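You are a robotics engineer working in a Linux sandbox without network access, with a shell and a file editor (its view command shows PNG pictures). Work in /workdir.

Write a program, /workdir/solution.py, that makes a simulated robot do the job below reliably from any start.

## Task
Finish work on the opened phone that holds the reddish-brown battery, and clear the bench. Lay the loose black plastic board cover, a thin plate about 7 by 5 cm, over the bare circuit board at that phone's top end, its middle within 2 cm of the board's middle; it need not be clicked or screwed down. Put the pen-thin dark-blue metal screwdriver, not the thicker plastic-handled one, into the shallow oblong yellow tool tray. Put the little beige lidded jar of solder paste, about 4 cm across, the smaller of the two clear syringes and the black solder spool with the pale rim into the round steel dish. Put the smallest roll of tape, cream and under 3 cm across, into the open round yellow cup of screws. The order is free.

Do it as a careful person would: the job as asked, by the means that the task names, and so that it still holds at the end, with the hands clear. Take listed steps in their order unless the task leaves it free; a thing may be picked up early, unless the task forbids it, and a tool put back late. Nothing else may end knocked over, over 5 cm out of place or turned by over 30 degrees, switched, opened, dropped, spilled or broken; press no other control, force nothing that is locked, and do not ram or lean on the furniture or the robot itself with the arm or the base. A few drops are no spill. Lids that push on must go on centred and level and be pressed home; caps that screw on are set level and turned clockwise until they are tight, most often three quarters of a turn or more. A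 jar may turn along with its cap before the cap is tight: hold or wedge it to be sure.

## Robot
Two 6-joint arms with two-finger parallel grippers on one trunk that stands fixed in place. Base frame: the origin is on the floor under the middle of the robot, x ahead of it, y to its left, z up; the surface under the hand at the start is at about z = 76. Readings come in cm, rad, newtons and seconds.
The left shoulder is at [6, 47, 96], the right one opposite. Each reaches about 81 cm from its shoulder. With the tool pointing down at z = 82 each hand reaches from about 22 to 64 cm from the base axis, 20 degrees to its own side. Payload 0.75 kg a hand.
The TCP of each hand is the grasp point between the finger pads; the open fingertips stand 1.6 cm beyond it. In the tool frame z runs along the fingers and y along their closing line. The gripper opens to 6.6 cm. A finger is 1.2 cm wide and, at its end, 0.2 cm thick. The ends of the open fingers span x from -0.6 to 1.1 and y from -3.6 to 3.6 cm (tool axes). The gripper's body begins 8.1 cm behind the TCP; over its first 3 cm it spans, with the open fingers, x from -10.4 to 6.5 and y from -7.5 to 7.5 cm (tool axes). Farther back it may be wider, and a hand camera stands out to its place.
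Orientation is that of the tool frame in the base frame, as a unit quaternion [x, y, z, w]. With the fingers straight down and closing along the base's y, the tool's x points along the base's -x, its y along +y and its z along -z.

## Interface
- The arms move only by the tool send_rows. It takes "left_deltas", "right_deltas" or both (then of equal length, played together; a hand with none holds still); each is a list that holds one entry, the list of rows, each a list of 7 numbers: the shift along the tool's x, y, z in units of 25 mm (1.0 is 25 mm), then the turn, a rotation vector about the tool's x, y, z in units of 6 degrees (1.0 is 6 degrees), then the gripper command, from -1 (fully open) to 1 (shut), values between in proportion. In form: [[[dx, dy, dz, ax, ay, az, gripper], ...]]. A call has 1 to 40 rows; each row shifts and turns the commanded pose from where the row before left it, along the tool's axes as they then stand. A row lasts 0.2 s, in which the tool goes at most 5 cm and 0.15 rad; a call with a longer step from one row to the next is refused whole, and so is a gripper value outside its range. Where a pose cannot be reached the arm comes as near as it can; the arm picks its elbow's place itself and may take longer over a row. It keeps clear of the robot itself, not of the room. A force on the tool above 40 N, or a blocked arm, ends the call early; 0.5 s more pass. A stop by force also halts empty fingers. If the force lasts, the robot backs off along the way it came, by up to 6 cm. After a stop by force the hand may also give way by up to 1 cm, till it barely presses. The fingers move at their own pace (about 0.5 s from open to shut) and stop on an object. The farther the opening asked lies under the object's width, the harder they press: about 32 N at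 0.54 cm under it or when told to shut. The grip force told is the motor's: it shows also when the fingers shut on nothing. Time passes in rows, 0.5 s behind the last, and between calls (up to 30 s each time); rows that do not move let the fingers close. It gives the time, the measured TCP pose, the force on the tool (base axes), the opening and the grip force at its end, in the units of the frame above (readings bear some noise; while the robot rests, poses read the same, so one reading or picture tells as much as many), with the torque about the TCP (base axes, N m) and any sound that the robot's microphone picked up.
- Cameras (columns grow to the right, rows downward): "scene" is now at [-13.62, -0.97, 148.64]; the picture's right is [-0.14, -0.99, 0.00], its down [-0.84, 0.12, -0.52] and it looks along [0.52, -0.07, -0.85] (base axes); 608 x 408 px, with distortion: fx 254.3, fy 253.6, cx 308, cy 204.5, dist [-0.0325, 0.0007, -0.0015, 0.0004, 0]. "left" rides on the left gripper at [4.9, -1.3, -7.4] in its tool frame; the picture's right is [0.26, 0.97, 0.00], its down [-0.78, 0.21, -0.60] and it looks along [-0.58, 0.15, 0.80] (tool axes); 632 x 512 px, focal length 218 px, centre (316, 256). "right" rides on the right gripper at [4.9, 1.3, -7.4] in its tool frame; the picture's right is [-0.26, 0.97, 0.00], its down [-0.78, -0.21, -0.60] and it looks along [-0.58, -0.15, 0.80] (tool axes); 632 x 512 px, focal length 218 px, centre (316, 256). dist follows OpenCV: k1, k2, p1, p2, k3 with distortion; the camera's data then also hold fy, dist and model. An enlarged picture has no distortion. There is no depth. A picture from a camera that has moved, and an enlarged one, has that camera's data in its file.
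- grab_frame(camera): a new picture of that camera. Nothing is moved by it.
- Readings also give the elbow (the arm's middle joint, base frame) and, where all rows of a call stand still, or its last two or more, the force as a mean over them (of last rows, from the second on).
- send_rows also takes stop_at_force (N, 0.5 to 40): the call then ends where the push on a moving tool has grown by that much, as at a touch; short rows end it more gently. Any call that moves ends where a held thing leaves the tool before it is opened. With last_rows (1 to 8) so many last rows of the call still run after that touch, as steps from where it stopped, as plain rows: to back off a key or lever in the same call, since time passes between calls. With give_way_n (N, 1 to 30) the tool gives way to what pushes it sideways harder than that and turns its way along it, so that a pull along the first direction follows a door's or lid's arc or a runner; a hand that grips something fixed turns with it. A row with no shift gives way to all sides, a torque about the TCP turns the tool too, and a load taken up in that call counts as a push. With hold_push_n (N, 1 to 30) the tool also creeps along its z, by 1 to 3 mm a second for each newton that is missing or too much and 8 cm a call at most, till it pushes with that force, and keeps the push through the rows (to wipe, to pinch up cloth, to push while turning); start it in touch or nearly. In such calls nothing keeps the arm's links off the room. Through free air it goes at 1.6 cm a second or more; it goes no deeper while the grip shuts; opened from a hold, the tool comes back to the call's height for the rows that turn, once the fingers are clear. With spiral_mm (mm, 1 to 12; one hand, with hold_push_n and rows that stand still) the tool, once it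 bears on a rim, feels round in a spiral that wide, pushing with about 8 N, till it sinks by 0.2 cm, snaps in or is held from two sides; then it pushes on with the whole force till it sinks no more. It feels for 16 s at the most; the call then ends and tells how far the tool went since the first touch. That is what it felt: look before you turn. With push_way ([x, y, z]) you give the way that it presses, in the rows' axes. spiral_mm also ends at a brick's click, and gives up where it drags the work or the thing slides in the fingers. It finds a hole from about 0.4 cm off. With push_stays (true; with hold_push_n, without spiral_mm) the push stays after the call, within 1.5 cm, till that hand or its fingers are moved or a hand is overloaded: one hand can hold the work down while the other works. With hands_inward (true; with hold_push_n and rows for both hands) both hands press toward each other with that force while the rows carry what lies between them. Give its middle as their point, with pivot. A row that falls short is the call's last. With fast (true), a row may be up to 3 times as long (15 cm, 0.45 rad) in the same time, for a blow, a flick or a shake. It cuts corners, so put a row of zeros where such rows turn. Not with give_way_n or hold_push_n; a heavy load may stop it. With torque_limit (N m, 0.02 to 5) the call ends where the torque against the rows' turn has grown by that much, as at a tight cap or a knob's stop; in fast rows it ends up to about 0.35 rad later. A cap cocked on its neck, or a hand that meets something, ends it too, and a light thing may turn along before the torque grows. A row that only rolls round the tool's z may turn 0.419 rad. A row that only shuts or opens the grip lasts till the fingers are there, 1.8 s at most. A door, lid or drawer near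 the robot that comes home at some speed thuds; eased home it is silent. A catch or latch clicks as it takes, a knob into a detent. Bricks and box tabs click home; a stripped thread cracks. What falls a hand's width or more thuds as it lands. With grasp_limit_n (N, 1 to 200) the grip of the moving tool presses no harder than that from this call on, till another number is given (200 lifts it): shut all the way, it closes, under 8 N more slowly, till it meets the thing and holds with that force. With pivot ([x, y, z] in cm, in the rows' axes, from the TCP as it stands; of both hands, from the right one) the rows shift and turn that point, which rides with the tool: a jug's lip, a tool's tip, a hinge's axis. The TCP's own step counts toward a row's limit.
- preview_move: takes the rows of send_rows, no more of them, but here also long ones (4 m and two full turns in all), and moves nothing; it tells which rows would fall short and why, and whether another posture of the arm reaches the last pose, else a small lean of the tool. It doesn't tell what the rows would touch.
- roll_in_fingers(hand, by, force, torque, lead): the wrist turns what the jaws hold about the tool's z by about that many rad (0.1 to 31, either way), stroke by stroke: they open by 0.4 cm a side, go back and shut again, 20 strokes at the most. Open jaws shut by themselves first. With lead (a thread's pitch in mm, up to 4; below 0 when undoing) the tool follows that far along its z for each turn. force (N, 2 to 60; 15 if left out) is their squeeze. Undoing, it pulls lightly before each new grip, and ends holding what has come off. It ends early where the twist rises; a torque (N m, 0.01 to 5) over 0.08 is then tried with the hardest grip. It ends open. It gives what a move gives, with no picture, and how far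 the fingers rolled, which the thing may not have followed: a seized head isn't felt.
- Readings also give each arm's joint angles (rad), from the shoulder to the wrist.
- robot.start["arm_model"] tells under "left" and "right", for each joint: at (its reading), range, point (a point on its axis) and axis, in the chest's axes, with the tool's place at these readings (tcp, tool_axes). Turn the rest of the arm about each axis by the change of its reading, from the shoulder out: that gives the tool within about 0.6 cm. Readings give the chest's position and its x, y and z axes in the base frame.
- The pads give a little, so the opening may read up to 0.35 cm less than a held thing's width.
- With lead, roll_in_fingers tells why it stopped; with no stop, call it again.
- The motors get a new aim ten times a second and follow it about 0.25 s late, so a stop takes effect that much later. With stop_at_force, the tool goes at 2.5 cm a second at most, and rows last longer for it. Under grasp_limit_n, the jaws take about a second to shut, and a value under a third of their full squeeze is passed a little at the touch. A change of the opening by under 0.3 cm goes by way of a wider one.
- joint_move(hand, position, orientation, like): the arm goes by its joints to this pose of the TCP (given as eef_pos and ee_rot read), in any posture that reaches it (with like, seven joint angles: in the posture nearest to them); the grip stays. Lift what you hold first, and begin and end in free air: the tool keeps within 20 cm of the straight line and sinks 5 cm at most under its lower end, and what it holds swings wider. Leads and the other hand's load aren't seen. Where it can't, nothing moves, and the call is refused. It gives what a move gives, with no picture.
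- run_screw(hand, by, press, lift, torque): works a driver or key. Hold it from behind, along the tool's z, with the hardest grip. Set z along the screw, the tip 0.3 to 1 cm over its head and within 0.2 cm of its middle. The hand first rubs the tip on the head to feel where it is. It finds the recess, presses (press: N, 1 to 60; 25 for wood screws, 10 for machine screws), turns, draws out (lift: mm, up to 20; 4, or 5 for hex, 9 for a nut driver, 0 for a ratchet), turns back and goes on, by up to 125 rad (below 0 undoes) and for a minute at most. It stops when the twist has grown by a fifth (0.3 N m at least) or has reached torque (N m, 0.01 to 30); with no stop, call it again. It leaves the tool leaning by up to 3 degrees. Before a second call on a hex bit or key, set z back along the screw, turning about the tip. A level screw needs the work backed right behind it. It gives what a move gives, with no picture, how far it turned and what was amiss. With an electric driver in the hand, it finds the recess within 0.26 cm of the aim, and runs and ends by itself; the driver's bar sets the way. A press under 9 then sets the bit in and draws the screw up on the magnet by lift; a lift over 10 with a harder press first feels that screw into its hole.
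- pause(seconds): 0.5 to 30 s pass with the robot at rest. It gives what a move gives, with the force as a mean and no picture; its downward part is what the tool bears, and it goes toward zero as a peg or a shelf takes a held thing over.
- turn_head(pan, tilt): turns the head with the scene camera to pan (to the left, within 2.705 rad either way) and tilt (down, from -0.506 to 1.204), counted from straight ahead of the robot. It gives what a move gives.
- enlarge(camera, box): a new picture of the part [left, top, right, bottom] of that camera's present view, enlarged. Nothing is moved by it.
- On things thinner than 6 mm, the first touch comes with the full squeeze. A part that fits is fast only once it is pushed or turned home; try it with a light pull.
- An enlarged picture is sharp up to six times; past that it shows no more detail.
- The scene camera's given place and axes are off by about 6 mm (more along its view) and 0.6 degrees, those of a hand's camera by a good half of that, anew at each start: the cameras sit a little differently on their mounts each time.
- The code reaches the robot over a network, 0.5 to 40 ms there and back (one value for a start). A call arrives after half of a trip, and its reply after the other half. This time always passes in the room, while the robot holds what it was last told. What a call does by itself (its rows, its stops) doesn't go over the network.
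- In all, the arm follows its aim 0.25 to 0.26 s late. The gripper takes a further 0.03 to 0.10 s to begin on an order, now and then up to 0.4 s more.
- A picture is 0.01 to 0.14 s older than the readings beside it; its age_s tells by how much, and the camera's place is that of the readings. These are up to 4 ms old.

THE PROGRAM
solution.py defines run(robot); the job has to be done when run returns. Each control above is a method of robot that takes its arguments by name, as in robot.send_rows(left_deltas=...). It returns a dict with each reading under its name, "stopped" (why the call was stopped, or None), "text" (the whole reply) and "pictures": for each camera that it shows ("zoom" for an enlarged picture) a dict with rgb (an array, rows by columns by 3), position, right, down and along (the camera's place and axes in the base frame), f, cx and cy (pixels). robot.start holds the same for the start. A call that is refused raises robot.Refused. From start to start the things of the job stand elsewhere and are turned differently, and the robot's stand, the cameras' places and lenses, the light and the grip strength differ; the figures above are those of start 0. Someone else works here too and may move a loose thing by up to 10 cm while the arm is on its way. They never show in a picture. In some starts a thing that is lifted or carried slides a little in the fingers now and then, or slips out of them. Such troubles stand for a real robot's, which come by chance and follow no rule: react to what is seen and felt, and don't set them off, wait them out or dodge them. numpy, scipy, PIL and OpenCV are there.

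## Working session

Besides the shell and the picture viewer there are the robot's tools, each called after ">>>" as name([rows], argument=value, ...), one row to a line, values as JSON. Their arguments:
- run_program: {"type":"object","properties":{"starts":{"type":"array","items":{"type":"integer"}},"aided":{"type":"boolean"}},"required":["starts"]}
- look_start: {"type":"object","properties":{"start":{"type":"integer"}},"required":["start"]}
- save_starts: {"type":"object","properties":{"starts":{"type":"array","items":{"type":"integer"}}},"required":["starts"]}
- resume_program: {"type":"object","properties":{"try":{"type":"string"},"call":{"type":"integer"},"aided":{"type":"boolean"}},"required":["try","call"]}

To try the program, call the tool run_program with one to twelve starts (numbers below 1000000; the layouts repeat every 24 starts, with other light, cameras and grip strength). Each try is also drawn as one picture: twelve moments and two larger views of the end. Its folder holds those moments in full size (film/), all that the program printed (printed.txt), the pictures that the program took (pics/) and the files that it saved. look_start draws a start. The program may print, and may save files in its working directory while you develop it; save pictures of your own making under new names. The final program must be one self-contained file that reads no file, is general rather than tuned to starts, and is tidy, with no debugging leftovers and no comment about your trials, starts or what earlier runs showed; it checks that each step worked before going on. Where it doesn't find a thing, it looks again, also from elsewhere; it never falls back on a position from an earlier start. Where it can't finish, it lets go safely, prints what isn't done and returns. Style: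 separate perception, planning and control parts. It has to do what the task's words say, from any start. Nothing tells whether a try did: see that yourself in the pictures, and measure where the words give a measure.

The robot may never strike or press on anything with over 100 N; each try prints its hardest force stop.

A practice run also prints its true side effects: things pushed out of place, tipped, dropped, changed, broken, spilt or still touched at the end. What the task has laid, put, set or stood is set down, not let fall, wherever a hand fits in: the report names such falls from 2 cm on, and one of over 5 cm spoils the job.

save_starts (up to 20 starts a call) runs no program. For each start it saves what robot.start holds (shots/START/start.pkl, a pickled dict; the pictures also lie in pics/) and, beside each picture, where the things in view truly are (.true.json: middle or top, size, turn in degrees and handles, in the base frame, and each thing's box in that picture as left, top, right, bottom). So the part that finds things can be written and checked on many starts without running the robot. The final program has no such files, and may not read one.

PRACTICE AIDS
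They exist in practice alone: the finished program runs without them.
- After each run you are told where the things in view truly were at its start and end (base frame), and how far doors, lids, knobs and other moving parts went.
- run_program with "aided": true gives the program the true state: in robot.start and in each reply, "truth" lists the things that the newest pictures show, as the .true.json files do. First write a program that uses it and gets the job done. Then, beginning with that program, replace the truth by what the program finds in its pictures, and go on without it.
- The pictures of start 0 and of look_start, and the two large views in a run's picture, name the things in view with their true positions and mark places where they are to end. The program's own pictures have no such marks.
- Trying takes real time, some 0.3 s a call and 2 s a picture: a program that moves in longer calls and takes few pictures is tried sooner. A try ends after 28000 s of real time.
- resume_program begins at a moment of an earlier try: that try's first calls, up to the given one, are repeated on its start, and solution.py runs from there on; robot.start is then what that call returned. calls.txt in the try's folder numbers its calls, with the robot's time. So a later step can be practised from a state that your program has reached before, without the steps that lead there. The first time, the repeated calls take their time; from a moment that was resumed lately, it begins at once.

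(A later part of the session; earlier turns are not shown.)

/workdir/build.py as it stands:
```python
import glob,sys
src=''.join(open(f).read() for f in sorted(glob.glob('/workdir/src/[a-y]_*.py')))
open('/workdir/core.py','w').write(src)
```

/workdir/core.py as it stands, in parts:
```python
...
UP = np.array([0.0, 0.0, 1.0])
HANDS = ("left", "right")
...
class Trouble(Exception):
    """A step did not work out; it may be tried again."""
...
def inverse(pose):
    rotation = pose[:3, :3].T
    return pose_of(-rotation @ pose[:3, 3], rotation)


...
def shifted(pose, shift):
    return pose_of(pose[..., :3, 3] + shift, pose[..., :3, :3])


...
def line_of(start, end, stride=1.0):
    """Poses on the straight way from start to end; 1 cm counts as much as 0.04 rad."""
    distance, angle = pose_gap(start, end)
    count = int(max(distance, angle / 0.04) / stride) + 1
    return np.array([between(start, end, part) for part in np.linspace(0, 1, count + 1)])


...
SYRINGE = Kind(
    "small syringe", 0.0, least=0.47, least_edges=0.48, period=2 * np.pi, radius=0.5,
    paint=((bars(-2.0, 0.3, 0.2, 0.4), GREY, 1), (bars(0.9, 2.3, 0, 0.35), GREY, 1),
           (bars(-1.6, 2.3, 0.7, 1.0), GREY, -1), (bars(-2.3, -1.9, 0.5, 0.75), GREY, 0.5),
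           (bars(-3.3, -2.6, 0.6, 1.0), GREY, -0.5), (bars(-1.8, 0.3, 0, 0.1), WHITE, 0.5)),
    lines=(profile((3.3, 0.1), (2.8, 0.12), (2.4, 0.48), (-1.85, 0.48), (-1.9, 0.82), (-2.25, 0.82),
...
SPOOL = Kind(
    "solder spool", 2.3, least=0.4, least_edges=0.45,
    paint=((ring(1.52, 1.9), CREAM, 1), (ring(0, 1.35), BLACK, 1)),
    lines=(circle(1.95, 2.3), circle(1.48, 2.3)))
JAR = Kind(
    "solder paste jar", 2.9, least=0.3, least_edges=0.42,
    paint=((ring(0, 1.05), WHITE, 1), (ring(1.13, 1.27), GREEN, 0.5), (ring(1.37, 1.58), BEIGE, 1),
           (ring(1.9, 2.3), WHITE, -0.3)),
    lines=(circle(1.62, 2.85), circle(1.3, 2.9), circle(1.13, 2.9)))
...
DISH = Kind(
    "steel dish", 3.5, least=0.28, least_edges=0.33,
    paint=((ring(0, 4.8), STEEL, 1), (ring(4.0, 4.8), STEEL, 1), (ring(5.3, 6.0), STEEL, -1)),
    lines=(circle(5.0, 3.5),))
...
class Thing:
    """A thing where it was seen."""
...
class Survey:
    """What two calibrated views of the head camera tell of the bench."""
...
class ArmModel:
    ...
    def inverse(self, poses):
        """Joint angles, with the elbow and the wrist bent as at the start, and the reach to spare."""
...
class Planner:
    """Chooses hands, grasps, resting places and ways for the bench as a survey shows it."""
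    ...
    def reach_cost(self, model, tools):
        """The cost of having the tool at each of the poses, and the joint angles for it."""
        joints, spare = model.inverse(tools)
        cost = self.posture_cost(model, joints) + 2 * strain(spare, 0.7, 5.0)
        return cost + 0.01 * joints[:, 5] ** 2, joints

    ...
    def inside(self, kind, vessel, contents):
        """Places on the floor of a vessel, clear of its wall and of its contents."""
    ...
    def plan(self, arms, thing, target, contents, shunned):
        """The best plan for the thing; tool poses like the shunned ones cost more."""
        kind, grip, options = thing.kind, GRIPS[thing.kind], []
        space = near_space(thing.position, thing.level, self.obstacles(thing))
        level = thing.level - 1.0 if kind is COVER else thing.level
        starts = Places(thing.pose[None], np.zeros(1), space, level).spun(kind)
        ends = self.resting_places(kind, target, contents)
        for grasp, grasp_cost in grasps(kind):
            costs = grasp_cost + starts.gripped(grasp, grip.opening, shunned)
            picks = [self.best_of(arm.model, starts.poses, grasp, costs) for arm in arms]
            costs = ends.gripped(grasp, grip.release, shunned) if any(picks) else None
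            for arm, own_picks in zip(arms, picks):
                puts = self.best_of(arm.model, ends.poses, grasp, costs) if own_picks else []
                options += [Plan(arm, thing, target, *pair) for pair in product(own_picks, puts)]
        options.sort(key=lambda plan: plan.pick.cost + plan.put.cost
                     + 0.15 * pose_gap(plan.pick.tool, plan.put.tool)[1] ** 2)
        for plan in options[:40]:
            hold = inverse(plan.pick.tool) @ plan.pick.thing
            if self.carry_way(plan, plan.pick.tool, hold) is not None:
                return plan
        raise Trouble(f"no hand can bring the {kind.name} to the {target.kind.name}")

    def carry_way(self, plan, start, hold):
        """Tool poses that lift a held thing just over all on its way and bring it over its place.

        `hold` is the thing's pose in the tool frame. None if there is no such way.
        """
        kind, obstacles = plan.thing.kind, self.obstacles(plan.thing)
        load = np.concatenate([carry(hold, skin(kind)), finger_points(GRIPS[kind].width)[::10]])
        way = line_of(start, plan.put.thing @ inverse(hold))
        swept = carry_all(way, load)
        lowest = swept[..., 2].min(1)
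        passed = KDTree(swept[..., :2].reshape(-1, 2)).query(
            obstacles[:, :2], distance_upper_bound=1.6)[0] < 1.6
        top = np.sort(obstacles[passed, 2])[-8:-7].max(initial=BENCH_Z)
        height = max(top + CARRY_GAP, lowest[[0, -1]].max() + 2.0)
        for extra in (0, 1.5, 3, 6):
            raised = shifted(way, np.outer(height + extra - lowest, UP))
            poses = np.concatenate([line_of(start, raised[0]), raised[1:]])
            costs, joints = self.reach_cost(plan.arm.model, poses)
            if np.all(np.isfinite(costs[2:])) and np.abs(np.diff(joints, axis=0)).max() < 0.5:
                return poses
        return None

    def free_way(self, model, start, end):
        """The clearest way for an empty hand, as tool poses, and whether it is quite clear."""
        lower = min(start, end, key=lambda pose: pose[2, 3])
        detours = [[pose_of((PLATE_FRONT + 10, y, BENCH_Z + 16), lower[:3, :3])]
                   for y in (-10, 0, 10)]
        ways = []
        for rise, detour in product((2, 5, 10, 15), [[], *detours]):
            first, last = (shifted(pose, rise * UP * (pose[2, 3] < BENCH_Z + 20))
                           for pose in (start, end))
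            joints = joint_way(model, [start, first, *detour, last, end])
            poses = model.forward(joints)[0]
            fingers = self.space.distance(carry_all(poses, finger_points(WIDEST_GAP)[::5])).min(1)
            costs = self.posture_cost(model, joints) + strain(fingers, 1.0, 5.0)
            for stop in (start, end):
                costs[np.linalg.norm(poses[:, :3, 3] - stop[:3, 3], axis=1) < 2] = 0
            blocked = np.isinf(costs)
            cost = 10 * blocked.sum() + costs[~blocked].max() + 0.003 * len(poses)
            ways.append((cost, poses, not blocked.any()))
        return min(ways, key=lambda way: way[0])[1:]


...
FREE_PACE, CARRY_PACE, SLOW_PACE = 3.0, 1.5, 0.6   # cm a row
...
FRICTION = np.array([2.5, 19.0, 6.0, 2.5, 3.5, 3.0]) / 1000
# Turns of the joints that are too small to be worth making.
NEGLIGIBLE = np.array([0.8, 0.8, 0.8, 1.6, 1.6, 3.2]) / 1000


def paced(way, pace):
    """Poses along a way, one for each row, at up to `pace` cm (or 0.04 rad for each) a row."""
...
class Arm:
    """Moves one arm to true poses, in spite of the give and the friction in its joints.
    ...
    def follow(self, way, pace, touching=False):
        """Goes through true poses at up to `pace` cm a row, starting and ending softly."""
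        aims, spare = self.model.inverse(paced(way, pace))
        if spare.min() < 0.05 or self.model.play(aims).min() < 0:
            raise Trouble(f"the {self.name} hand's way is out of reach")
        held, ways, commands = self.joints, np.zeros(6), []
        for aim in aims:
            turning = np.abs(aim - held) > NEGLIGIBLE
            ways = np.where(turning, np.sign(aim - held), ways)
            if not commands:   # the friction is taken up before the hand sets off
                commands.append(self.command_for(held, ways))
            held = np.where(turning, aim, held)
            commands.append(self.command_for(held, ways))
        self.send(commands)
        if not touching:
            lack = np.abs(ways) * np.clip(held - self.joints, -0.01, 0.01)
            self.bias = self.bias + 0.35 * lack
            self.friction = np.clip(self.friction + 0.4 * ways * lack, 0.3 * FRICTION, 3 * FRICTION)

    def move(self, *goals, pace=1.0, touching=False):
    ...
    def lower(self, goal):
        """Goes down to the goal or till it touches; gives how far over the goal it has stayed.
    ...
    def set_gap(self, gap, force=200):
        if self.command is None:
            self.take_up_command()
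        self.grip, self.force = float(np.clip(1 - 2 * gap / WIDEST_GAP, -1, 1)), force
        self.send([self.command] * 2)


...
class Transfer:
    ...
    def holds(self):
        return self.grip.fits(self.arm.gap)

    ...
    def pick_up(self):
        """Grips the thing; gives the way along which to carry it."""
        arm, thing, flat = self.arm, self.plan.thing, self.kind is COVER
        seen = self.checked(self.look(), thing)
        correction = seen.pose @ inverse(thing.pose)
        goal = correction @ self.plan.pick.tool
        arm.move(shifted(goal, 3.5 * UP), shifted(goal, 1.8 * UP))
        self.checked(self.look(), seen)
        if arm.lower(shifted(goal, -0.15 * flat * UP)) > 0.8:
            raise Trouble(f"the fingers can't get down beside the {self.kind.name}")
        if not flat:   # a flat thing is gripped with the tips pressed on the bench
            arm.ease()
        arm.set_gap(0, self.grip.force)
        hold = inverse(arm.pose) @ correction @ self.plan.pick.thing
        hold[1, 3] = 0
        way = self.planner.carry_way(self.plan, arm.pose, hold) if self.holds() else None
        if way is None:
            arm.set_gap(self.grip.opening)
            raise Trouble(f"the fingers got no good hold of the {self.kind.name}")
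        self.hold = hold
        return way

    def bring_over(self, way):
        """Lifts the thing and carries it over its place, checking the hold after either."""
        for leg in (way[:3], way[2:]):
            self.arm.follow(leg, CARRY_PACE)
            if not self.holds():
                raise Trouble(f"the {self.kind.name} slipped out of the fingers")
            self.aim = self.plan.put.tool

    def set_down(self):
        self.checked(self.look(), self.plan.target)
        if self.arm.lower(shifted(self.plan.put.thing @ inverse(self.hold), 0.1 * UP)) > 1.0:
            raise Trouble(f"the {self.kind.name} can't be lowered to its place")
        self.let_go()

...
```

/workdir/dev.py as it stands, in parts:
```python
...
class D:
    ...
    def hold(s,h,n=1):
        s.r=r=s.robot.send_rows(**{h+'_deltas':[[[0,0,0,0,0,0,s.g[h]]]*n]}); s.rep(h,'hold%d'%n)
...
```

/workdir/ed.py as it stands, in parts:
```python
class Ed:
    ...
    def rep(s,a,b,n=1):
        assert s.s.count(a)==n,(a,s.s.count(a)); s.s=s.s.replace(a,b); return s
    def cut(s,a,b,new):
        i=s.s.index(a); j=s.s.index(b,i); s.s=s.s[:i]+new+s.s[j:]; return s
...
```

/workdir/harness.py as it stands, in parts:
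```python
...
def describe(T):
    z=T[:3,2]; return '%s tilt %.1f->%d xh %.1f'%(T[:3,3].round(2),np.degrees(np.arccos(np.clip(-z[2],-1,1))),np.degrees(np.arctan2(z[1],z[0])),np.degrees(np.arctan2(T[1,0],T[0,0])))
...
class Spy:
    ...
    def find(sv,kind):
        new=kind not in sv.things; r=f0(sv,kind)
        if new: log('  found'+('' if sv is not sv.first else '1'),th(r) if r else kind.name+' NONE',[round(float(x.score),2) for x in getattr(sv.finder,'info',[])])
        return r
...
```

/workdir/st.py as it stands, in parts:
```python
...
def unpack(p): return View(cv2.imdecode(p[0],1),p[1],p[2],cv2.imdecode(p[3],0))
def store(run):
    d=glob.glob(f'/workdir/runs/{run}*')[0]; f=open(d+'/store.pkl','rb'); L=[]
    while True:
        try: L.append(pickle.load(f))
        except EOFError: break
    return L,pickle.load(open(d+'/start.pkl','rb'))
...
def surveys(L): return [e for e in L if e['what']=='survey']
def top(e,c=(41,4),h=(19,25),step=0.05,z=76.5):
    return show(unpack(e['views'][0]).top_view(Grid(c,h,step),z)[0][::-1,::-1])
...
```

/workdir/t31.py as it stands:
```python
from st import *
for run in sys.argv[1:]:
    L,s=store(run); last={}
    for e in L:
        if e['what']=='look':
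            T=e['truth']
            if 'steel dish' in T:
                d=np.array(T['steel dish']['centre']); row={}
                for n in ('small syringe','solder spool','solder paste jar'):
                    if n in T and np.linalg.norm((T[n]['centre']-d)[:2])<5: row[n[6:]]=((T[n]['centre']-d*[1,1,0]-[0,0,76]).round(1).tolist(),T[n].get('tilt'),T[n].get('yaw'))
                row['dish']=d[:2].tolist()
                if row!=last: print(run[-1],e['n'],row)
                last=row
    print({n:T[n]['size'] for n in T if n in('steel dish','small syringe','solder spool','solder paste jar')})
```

```bash
cd /workdir; python3 t31.py 015_start42 015_start40 | cut -c1-260; grep -E "PLAN|TROUBLE" runs/015_start42/log.txt | cut -c1-220; ls runs/015_start42 runs/015_start42/film
```

```text
2 49 {'dish': [27.8, -8.5]}
2 158 {'syringe': ([-2.1, -0.3, 11.6], 26, 163.0), 'dish': [27.8, -8.5]}
2 166 {'syringe': ([-1.9, -0.2, 0.8], 0, 164.0), 'dish': [27.6, -8.5]}
2 192 {'syringe': ([-1.9, -0.2, 0.8], 0, 164.0), ' paste jar': ([0.0, -2.2, 6.4], 1, -77.0), 'dish': [27.6, -8.5]}
2 199 {'syringe': ([-1.9, -0.2, 0.8], 0, 164.0), ' paste jar': ([-0.1, -2.1, 1.8], 0, -77.0), 'dish': [27.6, -8.5]}
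2 226 {'syringe': ([-1.9, -0.2, 0.8], 0, 164.0), ' spool': ([-1.7, 2.0, 6.5], 1, -21.0), ' paste jar': ([-0.1, -2.1, 1.8], 0, -77.0), 'dish': [27.6, -8.5]}
2 234 {'syringe': ([-2.4, -0.1, 0.8], 0, 164.0), ' spool': ([-1.3, 1.6, 2.7], 21, -35.0), ' paste jar': ([0.1, -2.2, 1.8], 0, -74.0), 'dish': [27.0, -8.2]}
{'solder paste jar': [3.1, 3.1, 2.9], 'steel dish': [10.0, 10.0, 3.5], 'small syringe': [1.7, 5.6, 0.9], 'solder spool': [5.1, 5.0, 2.9]}
0 49 {'dish': [27.9, -5.2]}
0 157 {'syringe': ([-1.0, -1.9, 5.8], 44, -129.0), 'dish': [27.9, -5.2]}
0 165 {'syringe': ([-1.2, -2.1, 0.9], 45, -127.0), 'dish': [27.9, -5.2]}
0 191 {'syringe': ([-1.2, -2.1, 0.9], 45, -127.0), ' paste jar': ([-1.3, 2.1, 6.3], 1, -55.0), 'dish': [27.9, -5.2]}
0 199 {'syringe': ([-1.2, -2.1, 0.9], 45, -127.0), ' paste jar': ([-1.5, 1.7, 1.8], 0, -55.0), 'dish': [27.9, -5.2]}
0 227 {'syringe': ([-1.2, -2.1, 0.9], 45, -127.0), ' spool': ([2.1, -0.7, 6.3], 1, 157.0), ' paste jar': ([-1.5, 1.7, 1.8], 0, -55.0), 'dish': [27.9, -5.2]}
0 233 {'syringe': ([-1.1, -2.2, 1.2], 44, -131.0), ' spool': ([1.3, -0.8, 1.9], 0, 158.0), ' paste jar': ([-1.8, 1.8, 1.8], 0, -57.0), 'dish': [28.7, -5.5]}
{'solder paste jar': [3.1, 3.1, 2.9], 'steel dish': [10.0, 10.0, 3.5], 'solder spool': [5.1, 5.0, 2.9], 'small syringe': [1.7, 5.6, 0.9]}
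[46 44] PLAN board cover left costs 0.48 0.86 pick [29.98  3.42 77.37] tilt 10.0->89 xh 90.0 put [42.37  6.93 78.57] tilt 10.0->55 xh 55.0 [ 3.89 -3.33  1.2 ] 1.4s
[78 106] PLAN screwdriver right costs 0.49 0.17 pick [42.14 -0.61 77.7 ] tilt 10.0->67 xh 157.9 put [43.23 -7.46 78.45] tilt 0.0->0 xh -143.3 [0.   0.   1.23] 6.6s
[111 176] PLAN small tape roll left costs 0.25 2.63 pick [36.12  0.26 78.03] tilt 27.0->-11 xh 168.0 put [41.31 23.6  80.2 ] tilt 39.0->48 xh -132.0 [0.5  0.5  2.25] 20.0s
[144 249] PLAN small syringe left costs 1.72 4.22 pick [49.76  0.52 78.65] tilt 39.0->-13 xh -173.7 put [25.97 -8.29 77.92] tilt 20.0->-107 xh 72.1 [-1.8   0.3   0.65] 17.3s
[179 330] PLAN solder paste jar left costs 0.55 2.07 pick [26.53 11.99 79.41] tilt 20.0->-96 xh 84.0 put [ 27.56 -10.81  79.56] tilt 20.0->-83 xh 96.0 [ 0.   -2.4   0.15] 4.5s
[212 388] PLAN solder spool right costs 0.95 7.83 pick [54.73  0.2  79.02] tilt 39.0->48 xh -132.0 put [26.5  -7.18 79.17] tilt 39.0->120 xh -60.0 [-1.2   1.5   0.15] 2.3s
runs/015_start42:
calls.txt
film
film.png
log.txt
pics
printed.txt
solution.py
start.pkl
store.pkl

runs/015_start42/film:
00_0s.png
01_38s.png
02_68s.png
03_87s.png
04_105s.png
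05_161s.png
06_208s.png
07_247s.png
08_313s.png
09_350s.png
10_409s.png
11_451s.png
```

```bash
cd /workdir; cat t30.py; cat t1.py | head -30; cat lk.py; sed -n '/ATTEMPT solder spool/,$p' runs/015_start42/log.txt | cut -c1-200 | head -30; grep -B12 "ATTEMPT solder spool" runs/015_start42/log.txt | cut -c1-200
```

```text
from t16 import *
from t19 import explain
names=sys.argv[1].split(',')
for s in map(int,sys.argv[2:]):
    b,P=setup(s); sv=Survey(*[View(*v) for v in b]); rb=Rb(); rb.start=pickle.load(open(f'runs/010_start{s}/start.pkl','rb'))
    arms=[Arm(rb,h) for h in HANDS]; pl=Planner(sv,P); print('start',s); placed=[]
    for k,d in TARGETS.items():
        if not any(n in k.name for n in names): continue
        th,tg=sv.find(k),sv.find(d); con=[o for o in placed if tg.outside(o.position)<0]
        for use in ([arms[:1],arms[1:]] if k in (TAPE,COVER) else [arms]):
            t=time.time()
            try: p=pl.plan(use,th,tg,con,[])
            except Trouble as e: print(use[0].name,e); continue
            placed.append(Thing.at(k,p.put.thing))
            print(k.name,p.arm.name,'(%.2f %.2f) %.1fs'%(p.pick.cost,p.put.cost,time.time()-t),'pick',describe(p.pick.tool),'put',describe(p.put.tool),(inverse(tg.pose)@p.put.thing)[:3,3].round(1))
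            E=pl.resting_places(k,tg,con); print('      ',len(E.poses),explain(pl,p.arm,p.put.tool,GRIPS[k].release,E.space,E.level))
import build, pickle, time, sys
from core import *
np.set_printoptions(precision=3,suppress=True,linewidth=160)
def load(s):
    L=pickle.load(open(f'runs/009_start{s}/log.pkl','rb'))
    return L,lambda tag:View.mosaic([View.of(e['pic']) for e in L if e['tag']==tag])
def cmap(h,hi,lo=0):
    im=cv2.applyColorMap(np.clip((np.nan_to_num(h)-lo)/(hi-lo)*255,0,255).astype(np.uint8),cv2.COLORMAP_TURBO); im[np.isnan(h)]=0; return im[::-1,::-1]
if __name__=='__main__':
  for s in (0,3,7,15):
    L,V=load(s); a,b=V('bench0'),V('bench1'); t=time.time()
    g=Grid((43.5,0),(21.5,30),0.06)
    m,(a2,b2)=calibrate_head(a,b,g); print(s,m[:3],np.degrees(m[3:]),time.time()-t,a2.position-b2.position)
    base=a2.position-b2.position; g=Grid((43.5,0),(21.5,30),0.06,np.arctan2(base[1],base[0])-np.pi/2)
    h=stereo_heights(a2,b2,g,22); print(time.time()-t, np.isnan(h).mean())
    cv2.imwrite(f'v/h{s}.png',cmap(h,4,-0.5))
from st import *
def looks(run):
    L,s=store(run); out=[]
    for e in L:
        if e['what']=='look': e['seen']=[]; out.append(e)
        if e['what']=='seen' and out: out[-1]['seen'].append(Thing(KINDS[e['kind']],e['position'],e['yaw'],e['pitch'],e['score']))
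    return out
def tile(e,half=130,scale=2,extra=()):
    v=unpack(e['view']); c=carry(e['tool'],[0,0,4.0]); im=draw(v,e['seen']+list(extra),c,half,scale,mask=False)
    cv2.putText(im,'%d'%e['n'],(5,20),0,0.7,(0,255,255),2); return im
def sheet(ims,cols=3):
    while len(ims)%cols: ims.append(np.zeros_like(ims[0]))
    cv2.imwrite('v/a.png',np.vstack([np.hstack(ims[i:i+cols]) for i in range(0,len(ims),cols)]))
if __name__=='__main__':
    ims=[]
    for a in sys.argv[1:]:
        run,ns=a.split(':'); E=looks(run)
        ims+=[tile(e) for e in E if str(e['n']) in ns.split(',')]
    sheet(ims)
[212 388] ATTEMPT solder spool 1
[212 388] PLAN solder spool right costs 0.95 7.83 pick [54.73  0.2  79.02] tilt 39.0->48 xh -132.0 put [26.5  -7.18 79.17] tilt 39.0->120 xh -60.0 [-1.2   1.5   0.15] 2.3s
[213 409]   grip right (5.55,) -> 5.52 0.1 [  2.92 -26.4  104.51] tilt 1.2->101 xh -82.2 F [-0.2, -0.6, -2.0]
[214 416]   move right [54.73  0.2  84.02] tilt 39.0->48 xh -132.0 off [-0.02 -0.09 -0.16] [-0.5  0.2  0.2] F [2.9, 4.4, 5.6] gap 5.52
[215 416]   look right  (205, 110, 130) jump 0.06 0.2 res 0.01 0.1 at [54.67  0.15 83.86] tilt 38.3->48 xh -131.5 0.5s
[215 416]   confirm solder spool [54.94  0.34 76.  ] yaw 0.0 pitch 0.0 sc 0.90 | from solder spool [54.93  0.41 76.  ] yaw 0.0 pitch 0.0 sc 0.81 [(215, [54.6, 0.9, 77.5], -90.0, 0)] 0.0s
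[216 418]   move right [54.75  0.13 80.82] tilt 39.0->48 xh -132.0 off [-0.11 -0.1  -0.25] [-0.2  0.2 -0. ] F [-1.4, -0.7, 5.6] gap 5.52
[217 418]   look right  (200, 125, 117) jump 0.03 0.1 res 0.01 0.1 at [54.6   0.02 80.56] tilt 38.6->48 xh -132.0 0.5s
[217 418]   confirm solder spool [54.89  0.29 76.  ] yaw 0.0 pitch 0.0 sc 0.89 | from solder spool [54.94  0.34 76.  ] yaw 0.0 pitch 0.0 sc 0.90 [(217, [54.6, 0.9, 77.5], -90.0, 0)] 0.0s
[218 420]   move right [54.75  0.13 79.82] tilt 39.0->48 xh -132.0 off [0.02 0.06 0.1 ] [0.  0.  0.1] F [-18.0, -16.8, 5.5] gap 5.52
[223 425]   grip right (0, 15) -> 4.03 13.7 [54.88  0.22 79.03] tilt 39.2->47 xh -132.1 F [8.9, 9.5, -0.3]
[224 426]   move right [54.88  0.22 80.95] tilt 39.2->47 xh -132.1 off [-0.2  -0.23 -1.  ] [-0.7  0.7 -0.3] F [21.3, 19.4, -10.2] gap 4.03
[225 432]   move right [26.42 -7.05 83.83] tilt 39.2->119 xh -60.1 off [0.23 0.19 0.16] [ 0.3 -0.3 -0.3] F [9.5, 10.6, -10.1] gap 4.03
[226 432]   look right  (101, 80, 75) jump 0.25 0.8 res 0.02 0.1 at [26.75 -6.64 84.06] tilt 39.7->119 xh -59.4 0.5s
[226 432]   inhand true [0.57 0.68 1.55] expected [ 1.08 -0.    1.55] -21.0 1
[226 432]   confirm steel dish [27.62 -8.41 76.  ] yaw 0.0 pitch 0.0 sc 0.71 | from steel dish [27.55 -8.43 76.  ] yaw 0.0 pitch 0.0 sc 0.69 [(226, [27.6, -8.5, 77.8], -84.0, 0)] 0.0s
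[227 434]   move right [26.42 -7.05 84.06] tilt 39.2->119 xh -60.1 off [0.24 0.14 0.03] [ 0.2 -0.5 -0.1] F [11.4, 10.9, -8.3] gap 4.03
[228 435]   move right [26.42 -7.05 84.06] tilt 39.2->119 xh -60.1 off [-0.   -0.09 -0.02] [ 0.  -0.2 -0.2] F [7.9, 9.4, -8.8] gap 4.03
[229 438]   move right [26.42 -7.05 80.08] tilt 39.2->119 xh -60.1 off [0.14 0.1  0.21] [ 0.1 -0.2 -0.5] F [-7.1, -9.6, 10.8] gap 4.03
[232 440]   grip right (4.6,) -> 4.63 0.0 [26.7  -6.67 80.22] tilt 39.9->118 xh -59.8 F [-2.4, -1.3, -2.5]
[233 442]   move right [26.7  -6.67 85.22] tilt 39.9->118 xh -59.8 off [-0.05  0.05 -0.05] [0.2 0.1 0.1] F [0.9, 1.1, -10.3] gap 4.63
[234 442]   look right  (217, 192, 186) jump 0.05 0.1 res 0.02 0.1 at [26.65 -6.6  85.13] tilt 40.0->118 xh -59.7 0.6s
[235 448]   move right [  3. -26. 104.] tilt 0.0->-82 xh -82.6 off [-0.   -0.05  0.24] [0.4 0.1 0. ] F [-0.4, 13.2, 4.2] gap 4.63
[247 451] SURVEY 7 gain [0.74 0.78 0.84] 1.1s
[247 451]   found steel dish [27.01 -8.2  76.  ] yaw 0.0 pitch 0.0 sc 0.60 [0.6, 0.09, 0.13, 0.12, 0.18]
[247 451]   found screw cup [41.25 23.59 76.  ] yaw 0.0 pitch 0.0 sc 0.28 [0.28, 0.18]
[247 451]   found opened phone [38.75 10.69 76.  ] yaw 324.1 pitch 0.0 sc 0.55 [0.55, 0.34]
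[247 451]   found board cover [42.4   7.55 76.7 ] yaw 56.5 pitch 0.0 sc 0.48 [0.48]
[247 451]   found screwdriver [41.62 -8.58 77.35] yaw 35.2 pitch -0.6 sc 0.56 [0.56, 0.41]
[247 451]   found tool tray [41.74 -8.56 76.  ] yaw -0.3 pitch 0.0 sc 0.61 [0.61]
[200 384]   move left [  3.  26. 104.] tilt 0.0->82 xh 82.6 off [-0.06  0.14  0.49] [-1.2  0.   0.2] F [-1.9, -7.2, 1.1] gap 3.9
[212 388] SURVEY 6 gain [0.74 0.78 0.84] 1.1s
[212 388]   found steel dish [27.55 -8.43 76.  ] yaw 0.0 pitch 0.0 sc 0.69 [0.69, 0.08, 0.13]
[212 388]   found screw cup [41.25 23.57 76.  ] yaw 0.0 pitch 0.0 sc 0.27 [0.27, 0.19]
[212 388]   found opened phone [38.75 10.69 76.  ] yaw 324.3 pitch 0.0 sc 0.56 [0.56, 0.35]
[212 388]   found board cover [42.44  7.55 76.7 ] yaw 56.5 pitch 0.0 sc 0.47 [0.47]
[212 388]   found screwdriver [41.64 -8.59 77.34] yaw 35.2 pitch -0.6 sc 0.57 [0.57, 0.43]
[212 388]   found tool tray [41.74 -8.56 76.  ] yaw -0.3 pitch 0.0 sc 0.61 [0.61]
[212 388]   found small tape roll [41.9  24.09 76.5 ] yaw 0.0 pitch 0.0 sc 0.76 [0.76, 0.2, 0.25, 0.31, 0.2]
[212 388]   found small syringe NONE [0.32, 0.27, 0.15, 0.24, 0.14]
[212 388]   found solder paste jar [ 27.7  -10.63  76.15] yaw 0.0 pitch 0.0 sc 0.61 [0.61]
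[212 388]   found solder spool [54.93  0.41 76.  ] yaw 0.0 pitch 0.0 sc 0.81 [0.81]
[212 388] ATTEMPT solder spool 1
```

```bash
cd /workdir; cat t19.py | head -30; cat > rp.py <<'E'
"""replay helpers: planner on a stored survey"""
from st import *
from harness import describe, th
class Rb: pass
def replay(run,index):
    L,s=store(run); rb=Rb(); rb.start=s; arms=[Arm(rb,h) for h in HANDS]
    S=surveys(L); first=Survey(*[unpack(v) for v in S[0]['views']])
    sv=first if index==1 else Survey(*[unpack(v) for v in S[index-1]['views']],first)
    room=[e for e in L if e['what']=='room'][0]['points'].astype(float)
    n=S[index-1]['n']
    for arm in arms:
        F=[e for e in L if e['what']=='look' and e['hand']==arm.name and e['n']<n]
    return L,arms,sv,Planner(sv,room)
E
cat > t36.py <<'E'
from rp import *
L,arms,sv,pl=replay('015_start42',6)
dish=sv.find(DISH); spool=sv.find(SPOOL); jar=sv.find(JAR)
syr=Thing(SYRINGE,np.array([25.85,-8.2,76.65]),np.radians(72+180))
for con in ([jar,syr],):
    P=pl.inside(SPOOL,dish,con); o=np.argsort(P.costs)[:12]
    for i in o: print((P.poses[i,:3,3]-dish.position).round(1),P.costs[i].round(2))
    p=pl.plan(arms,spool,dish,con,[]); print(p.arm.name,p.pick.cost,p.put.cost,describe(p.put.tool),p.put.thing[:3,3]-dish.position)
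cv2.imwrite('v/a.png',top(surveys(L)[5],(28,-8),(8,8),0.025,77))
E
python3 t36.py
```

```text
from t16 import *
def explain(pl,arm,T,gap,space,lowest):
    P=carry(T,finger_points(gap)); d=space.distance(P); i=d.argmin()
    q,sp=arm.model.inverse(T[None]); C,R=arm.model.balls(q); a=(pl.space.distance(C)-R)[0]; H=carry(T,HAND_BALLS[:,:3]); h=pl.space.distance(H)-HAND_BALLS[:,3]
    return 'finger %.2f at %s low %.2f | arm %.1f #%d hand %.1f #%d play %.2f spare %.1f q %s'%(d.min(),P[i].round(1),P[:,2].min()-lowest,a.min(),a.argmin(),h.min(),h.argmin(),arm.model.play(q)[0],sp[0],q[0].round(2))
if __name__=='__main__':
  for s in map(int,sys.argv[1:]):
    b,P=setup(s); sv=Survey(*[View(*v) for v in b]); rb=Rb(); rb.start=pickle.load(open(f'runs/010_start{s}/start.pkl','rb'))
    arms=[Arm(rb,h) for h in HANDS]
    pl=Planner(sv,P); print('start',s); placed=[]
    for k,d in STEPS:
        th,tg=sv.find(k),sv.find(d); t=time.time(); con=[o for o in placed if tg.outside(o.position)<0]
        try: arm,pick,put=pl.transfer(arms,th,tg,con)
        except Trouble as e: print(e); continue
        placed.append(Thing(k,put.thing[:3,3],np.arctan2(put.thing[1,0],put.thing[0,0])))
        print(k.name,arm.name,'cost %.2f (%.2f %.2f) %.1fs'%(pl.info,pick.cost,put.cost,time.time()-t))
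        print('    pick',describe(pick.tool)); print('      ',explain(pl,arm,pick.tool,GRIPS[k].opening,near_space(th.position,th.level,pl.obstacles(th)),th.level))
        _,_,sp,lv=pl.resting_places(k,tg,con)
        print('    put',describe(put.tool),(put.thing[:3,3]-tg.position).round(1)); print('      ',explain(pl,arm,put.tool,GRIPS[k].release,sp,lv))
[1.8 1.2 0.2] 1.14
[1.8 1.5 0.2] 1.45
[2.1 0.9 0.2] 1.79
[1.8 0.9 0.2] 1.85
[1.5 1.2 0.2] 5.14
[1.5 1.8 0.2] 5.14
[2.1 1.2 0.2] 5.14
[2.4 0.6 0.2] 5.28
[1.5 1.5 0.2] 5.28
[1.2 1.2 0.2] 5.28
[1.5 0.9 0.2] 5.56
[1.2 1.5 0.2] 5.69
right 1.098335490138051 7.499972288730843 [26.45 -7.1  79.2 ] tilt 33.0->120 xh -60.0 [-1.2   1.5   0.15]
```

```bash
cd /workdir; cat > /tmp/e.py <<'E'
from ed import Ed
with Ed('i_control.py') as e:
    e.rep('''NEGLIGIBLE = np.array([0.8, 0.8, 0.8, 1.6, 1.6, 3.2]) / 1000
''','''NEGLIGIBLE = np.array([0.8, 0.8, 0.8, 1.6, 1.6, 3.2]) / 1000
# How much of what a joint lacks after a move is learnt; an elbow near straight scatters widely.
LEARNING = np.array([0.4, 0.4, 0.15, 0.4, 0.4, 0.4])
''')
    e.rep('''            lack = np.abs(ways) * np.clip(held - self.joints, -0.01, 0.01)
            self.bias = self.bias + 0.35 * lack
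            self.friction = np.clip(self.friction + 0.4 * ways * lack, 0.3 * FRICTION, 3 * FRICTION)
''','''            lack = LEARNING * np.abs(ways) * np.clip(held - self.joints, -0.01, 0.01)
            self.bias = self.bias + lack
            self.friction = np.clip(self.friction + ways * lack, 0.3 * FRICTION, 3 * FRICTION)
''')
with Ed('h_plan.py') as e:
    e.rep('''            if self.carry_way(plan, plan.pick.tool, hold) is not None:
''','''            if self.carry_way(plan, plan.pick.tool, hold)[1]:
''')
    e.rep('''        `hold` is the thing's pose in the tool frame. None if there is no such way.
''','''        `hold` is the thing's pose in the tool frame. Also tells whether the way is quite clear.
''')
    e.cut('''        for extra in (0, 1.5, 3, 6):''','''    def free_way(''','''        ways = []
        for extra in (0, 1.5, 3, 6):
            raised = shifted(way, np.outer(height + extra - lowest, UP))
            poses = np.concatenate([line_of(start, raised[0]), raised[1:]])
            costs, joints = self.reach_cost(plan.arm.model, poses)
            faults = np.isinf(costs[2:]).sum() + 99 * (np.abs(np.diff(joints, axis=0)).max() > 0.5)
            ways.append((faults, poses, not faults))
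        return min(ways, key=lambda way: way[0])[1:]

''')
with Ed('j_job.py') as e:
    e.cut('''        if not flat:''','''    def set_down''','''        arm.set_gap(0, self.grip.force)
        if not self.holds():
            arm.set_gap(self.grip.opening)
            raise Trouble(f"the fingers got no good hold of the {self.kind.name}")
        self.hold = inverse(arm.pose) @ correction @ self.plan.pick.thing
        self.hold[1, 3] = 0
        return self.planner.carry_way(self.plan, arm.pose, self.hold)[0]

    def bring_over(self, way):
        """Lifts the thing and carries it over its place, checking the hold after either."""
        for leg, touching in ((way[:3], True), (way[2:], False)):
            self.arm.follow(leg, CARRY_PACE, touching)
            if not self.holds():
                raise Trouble(f"the {self.kind.name} slipped out of the fingers")
            self.aim = self.plan.put.tool

''')
    e.rep('''        if arm.lower(shifted(goal, -0.15 * flat * UP)) > 0.8:''','''        # A flat thing is gripped with the tips pressed on the bench.
        if arm.lower(shifted(goal, -0.15 * flat * UP)) > 0.8:''')
    e.rep('''0.1 * UP)) > 1.0:''','''0.1 * UP)) > 1.3:''')
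E
cat ed.py; python3 /tmp/e.py; python3 build.py; grep -n "carry_way" -r src *.py | grep -v core.py; sed -n '/def carry_way/,/def free_way/p' src/h_plan.py; sed -n '/def pick_up/,/def let_go/p' src/j_job.py
```

```text
class Ed:
    def __init__(s,p): s.p='/workdir/src/'+p if '/' not in p else p; s.s=open(s.p).read()
    def rep(s,a,b,n=1):
        assert s.s.count(a)==n,(a,s.s.count(a)); s.s=s.s.replace(a,b); return s
    def cut(s,a,b,new):
        i=s.s.index(a); j=s.s.index(b,i); s.s=s.s[:i]+new+s.s[j:]; return s
    def __enter__(s): return s
    def __exit__(s,t,*a):
        if t is None: open(s.p,'w').write(s.s)
src/h_plan.py:278:            if self.carry_way(plan, plan.pick.tool, hold)[1]:
src/h_plan.py:282:    def carry_way(self, plan, start, hold):
src/j_job.py:72:        return self.planner.carry_way(self.plan, arm.pose, self.hold)[0]
    def carry_way(self, plan, start, hold):
        """Tool poses that lift a held thing just over all on its way and bring it over its place.

        `hold` is the thing's pose in the tool frame. Also tells whether the way is quite clear.
        """
        kind, obstacles = plan.thing.kind, self.obstacles(plan.thing)
        load = np.concatenate([carry(hold, skin(kind)), finger_points(GRIPS[kind].width)[::10]])
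        way = line_of(start, plan.put.thing @ inverse(hold))
        swept = carry_all(way, load)
        lowest = swept[..., 2].min(1)
        passed = KDTree(swept[..., :2].reshape(-1, 2)).query(
            obstacles[:, :2], distance_upper_bound=1.6)[0] < 1.6
        top = np.sort(obstacles[passed, 2])[-8:-7].max(initial=BENCH_Z)
        height = max(top + CARRY_GAP, lowest[[0, -1]].max() + 2.0)
        ways = []
        for extra in (0, 1.5, 3, 6):
            raised = shifted(way, np.outer(height + extra - lowest, UP))
            poses = np.concatenate([line_of(start, raised[0]), raised[1:]])
            costs, joints = self.reach_cost(plan.arm.model, poses)
            faults = np.isinf(costs[2:]).sum() + 99 * (np.abs(np.diff(joints, axis=0)).max() > 0.5)
            ways.append((faults, poses, not faults))
        return min(ways, key=lambda way: way[0])[1:]

    def free_way(self, model, start, end):
    def pick_up(self):
        """Grips the thing; gives the way along which to carry it."""
        arm, thing, flat = self.arm, self.plan.thing, self.kind is COVER
        seen = self.checked(self.look(), thing)
        correction = seen.pose @ inverse(thing.pose)
        goal = correction @ self.plan.pick.tool
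        arm.move(shifted(goal, 3.5 * UP), shifted(goal, 1.8 * UP))
        self.checked(self.look(), seen)
        # A flat thing is gripped with the tips pressed on the bench.
        if arm.lower(shifted(goal, -0.15 * flat * UP)) > 0.8:
            raise Trouble(f"the fingers can't get down beside the {self.kind.name}")
        arm.set_gap(0, self.grip.force)
        if not self.holds():
            arm.set_gap(self.grip.opening)
            raise Trouble(f"the fingers got no good hold of the {self.kind.name}")
        self.hold = inverse(arm.pose) @ correction @ self.plan.pick.thing
        self.hold[1, 3] = 0
        return self.planner.carry_way(self.plan, arm.pose, self.hold)[0]

    def bring_over(self, way):
        """Lifts the thing and carries it over its place, checking the hold after either."""
        for leg, touching in ((way[:3], True), (way[2:], False)):
            self.arm.follow(leg, CARRY_PACE, touching)
            if not self.holds():
                raise Trouble(f"the {self.kind.name} slipped out of the fingers")
            self.aim = self.plan.put.tool

    def set_down(self):
        self.checked(self.look(), self.plan.target)
        if self.arm.lower(shifted(self.plan.put.thing @ inverse(self.hold), 0.1 * UP)) > 1.3:
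            raise Trouble(f"the {self.kind.name} can't be lowered to its place")
        self.let_go()

    def let_go(self):
```

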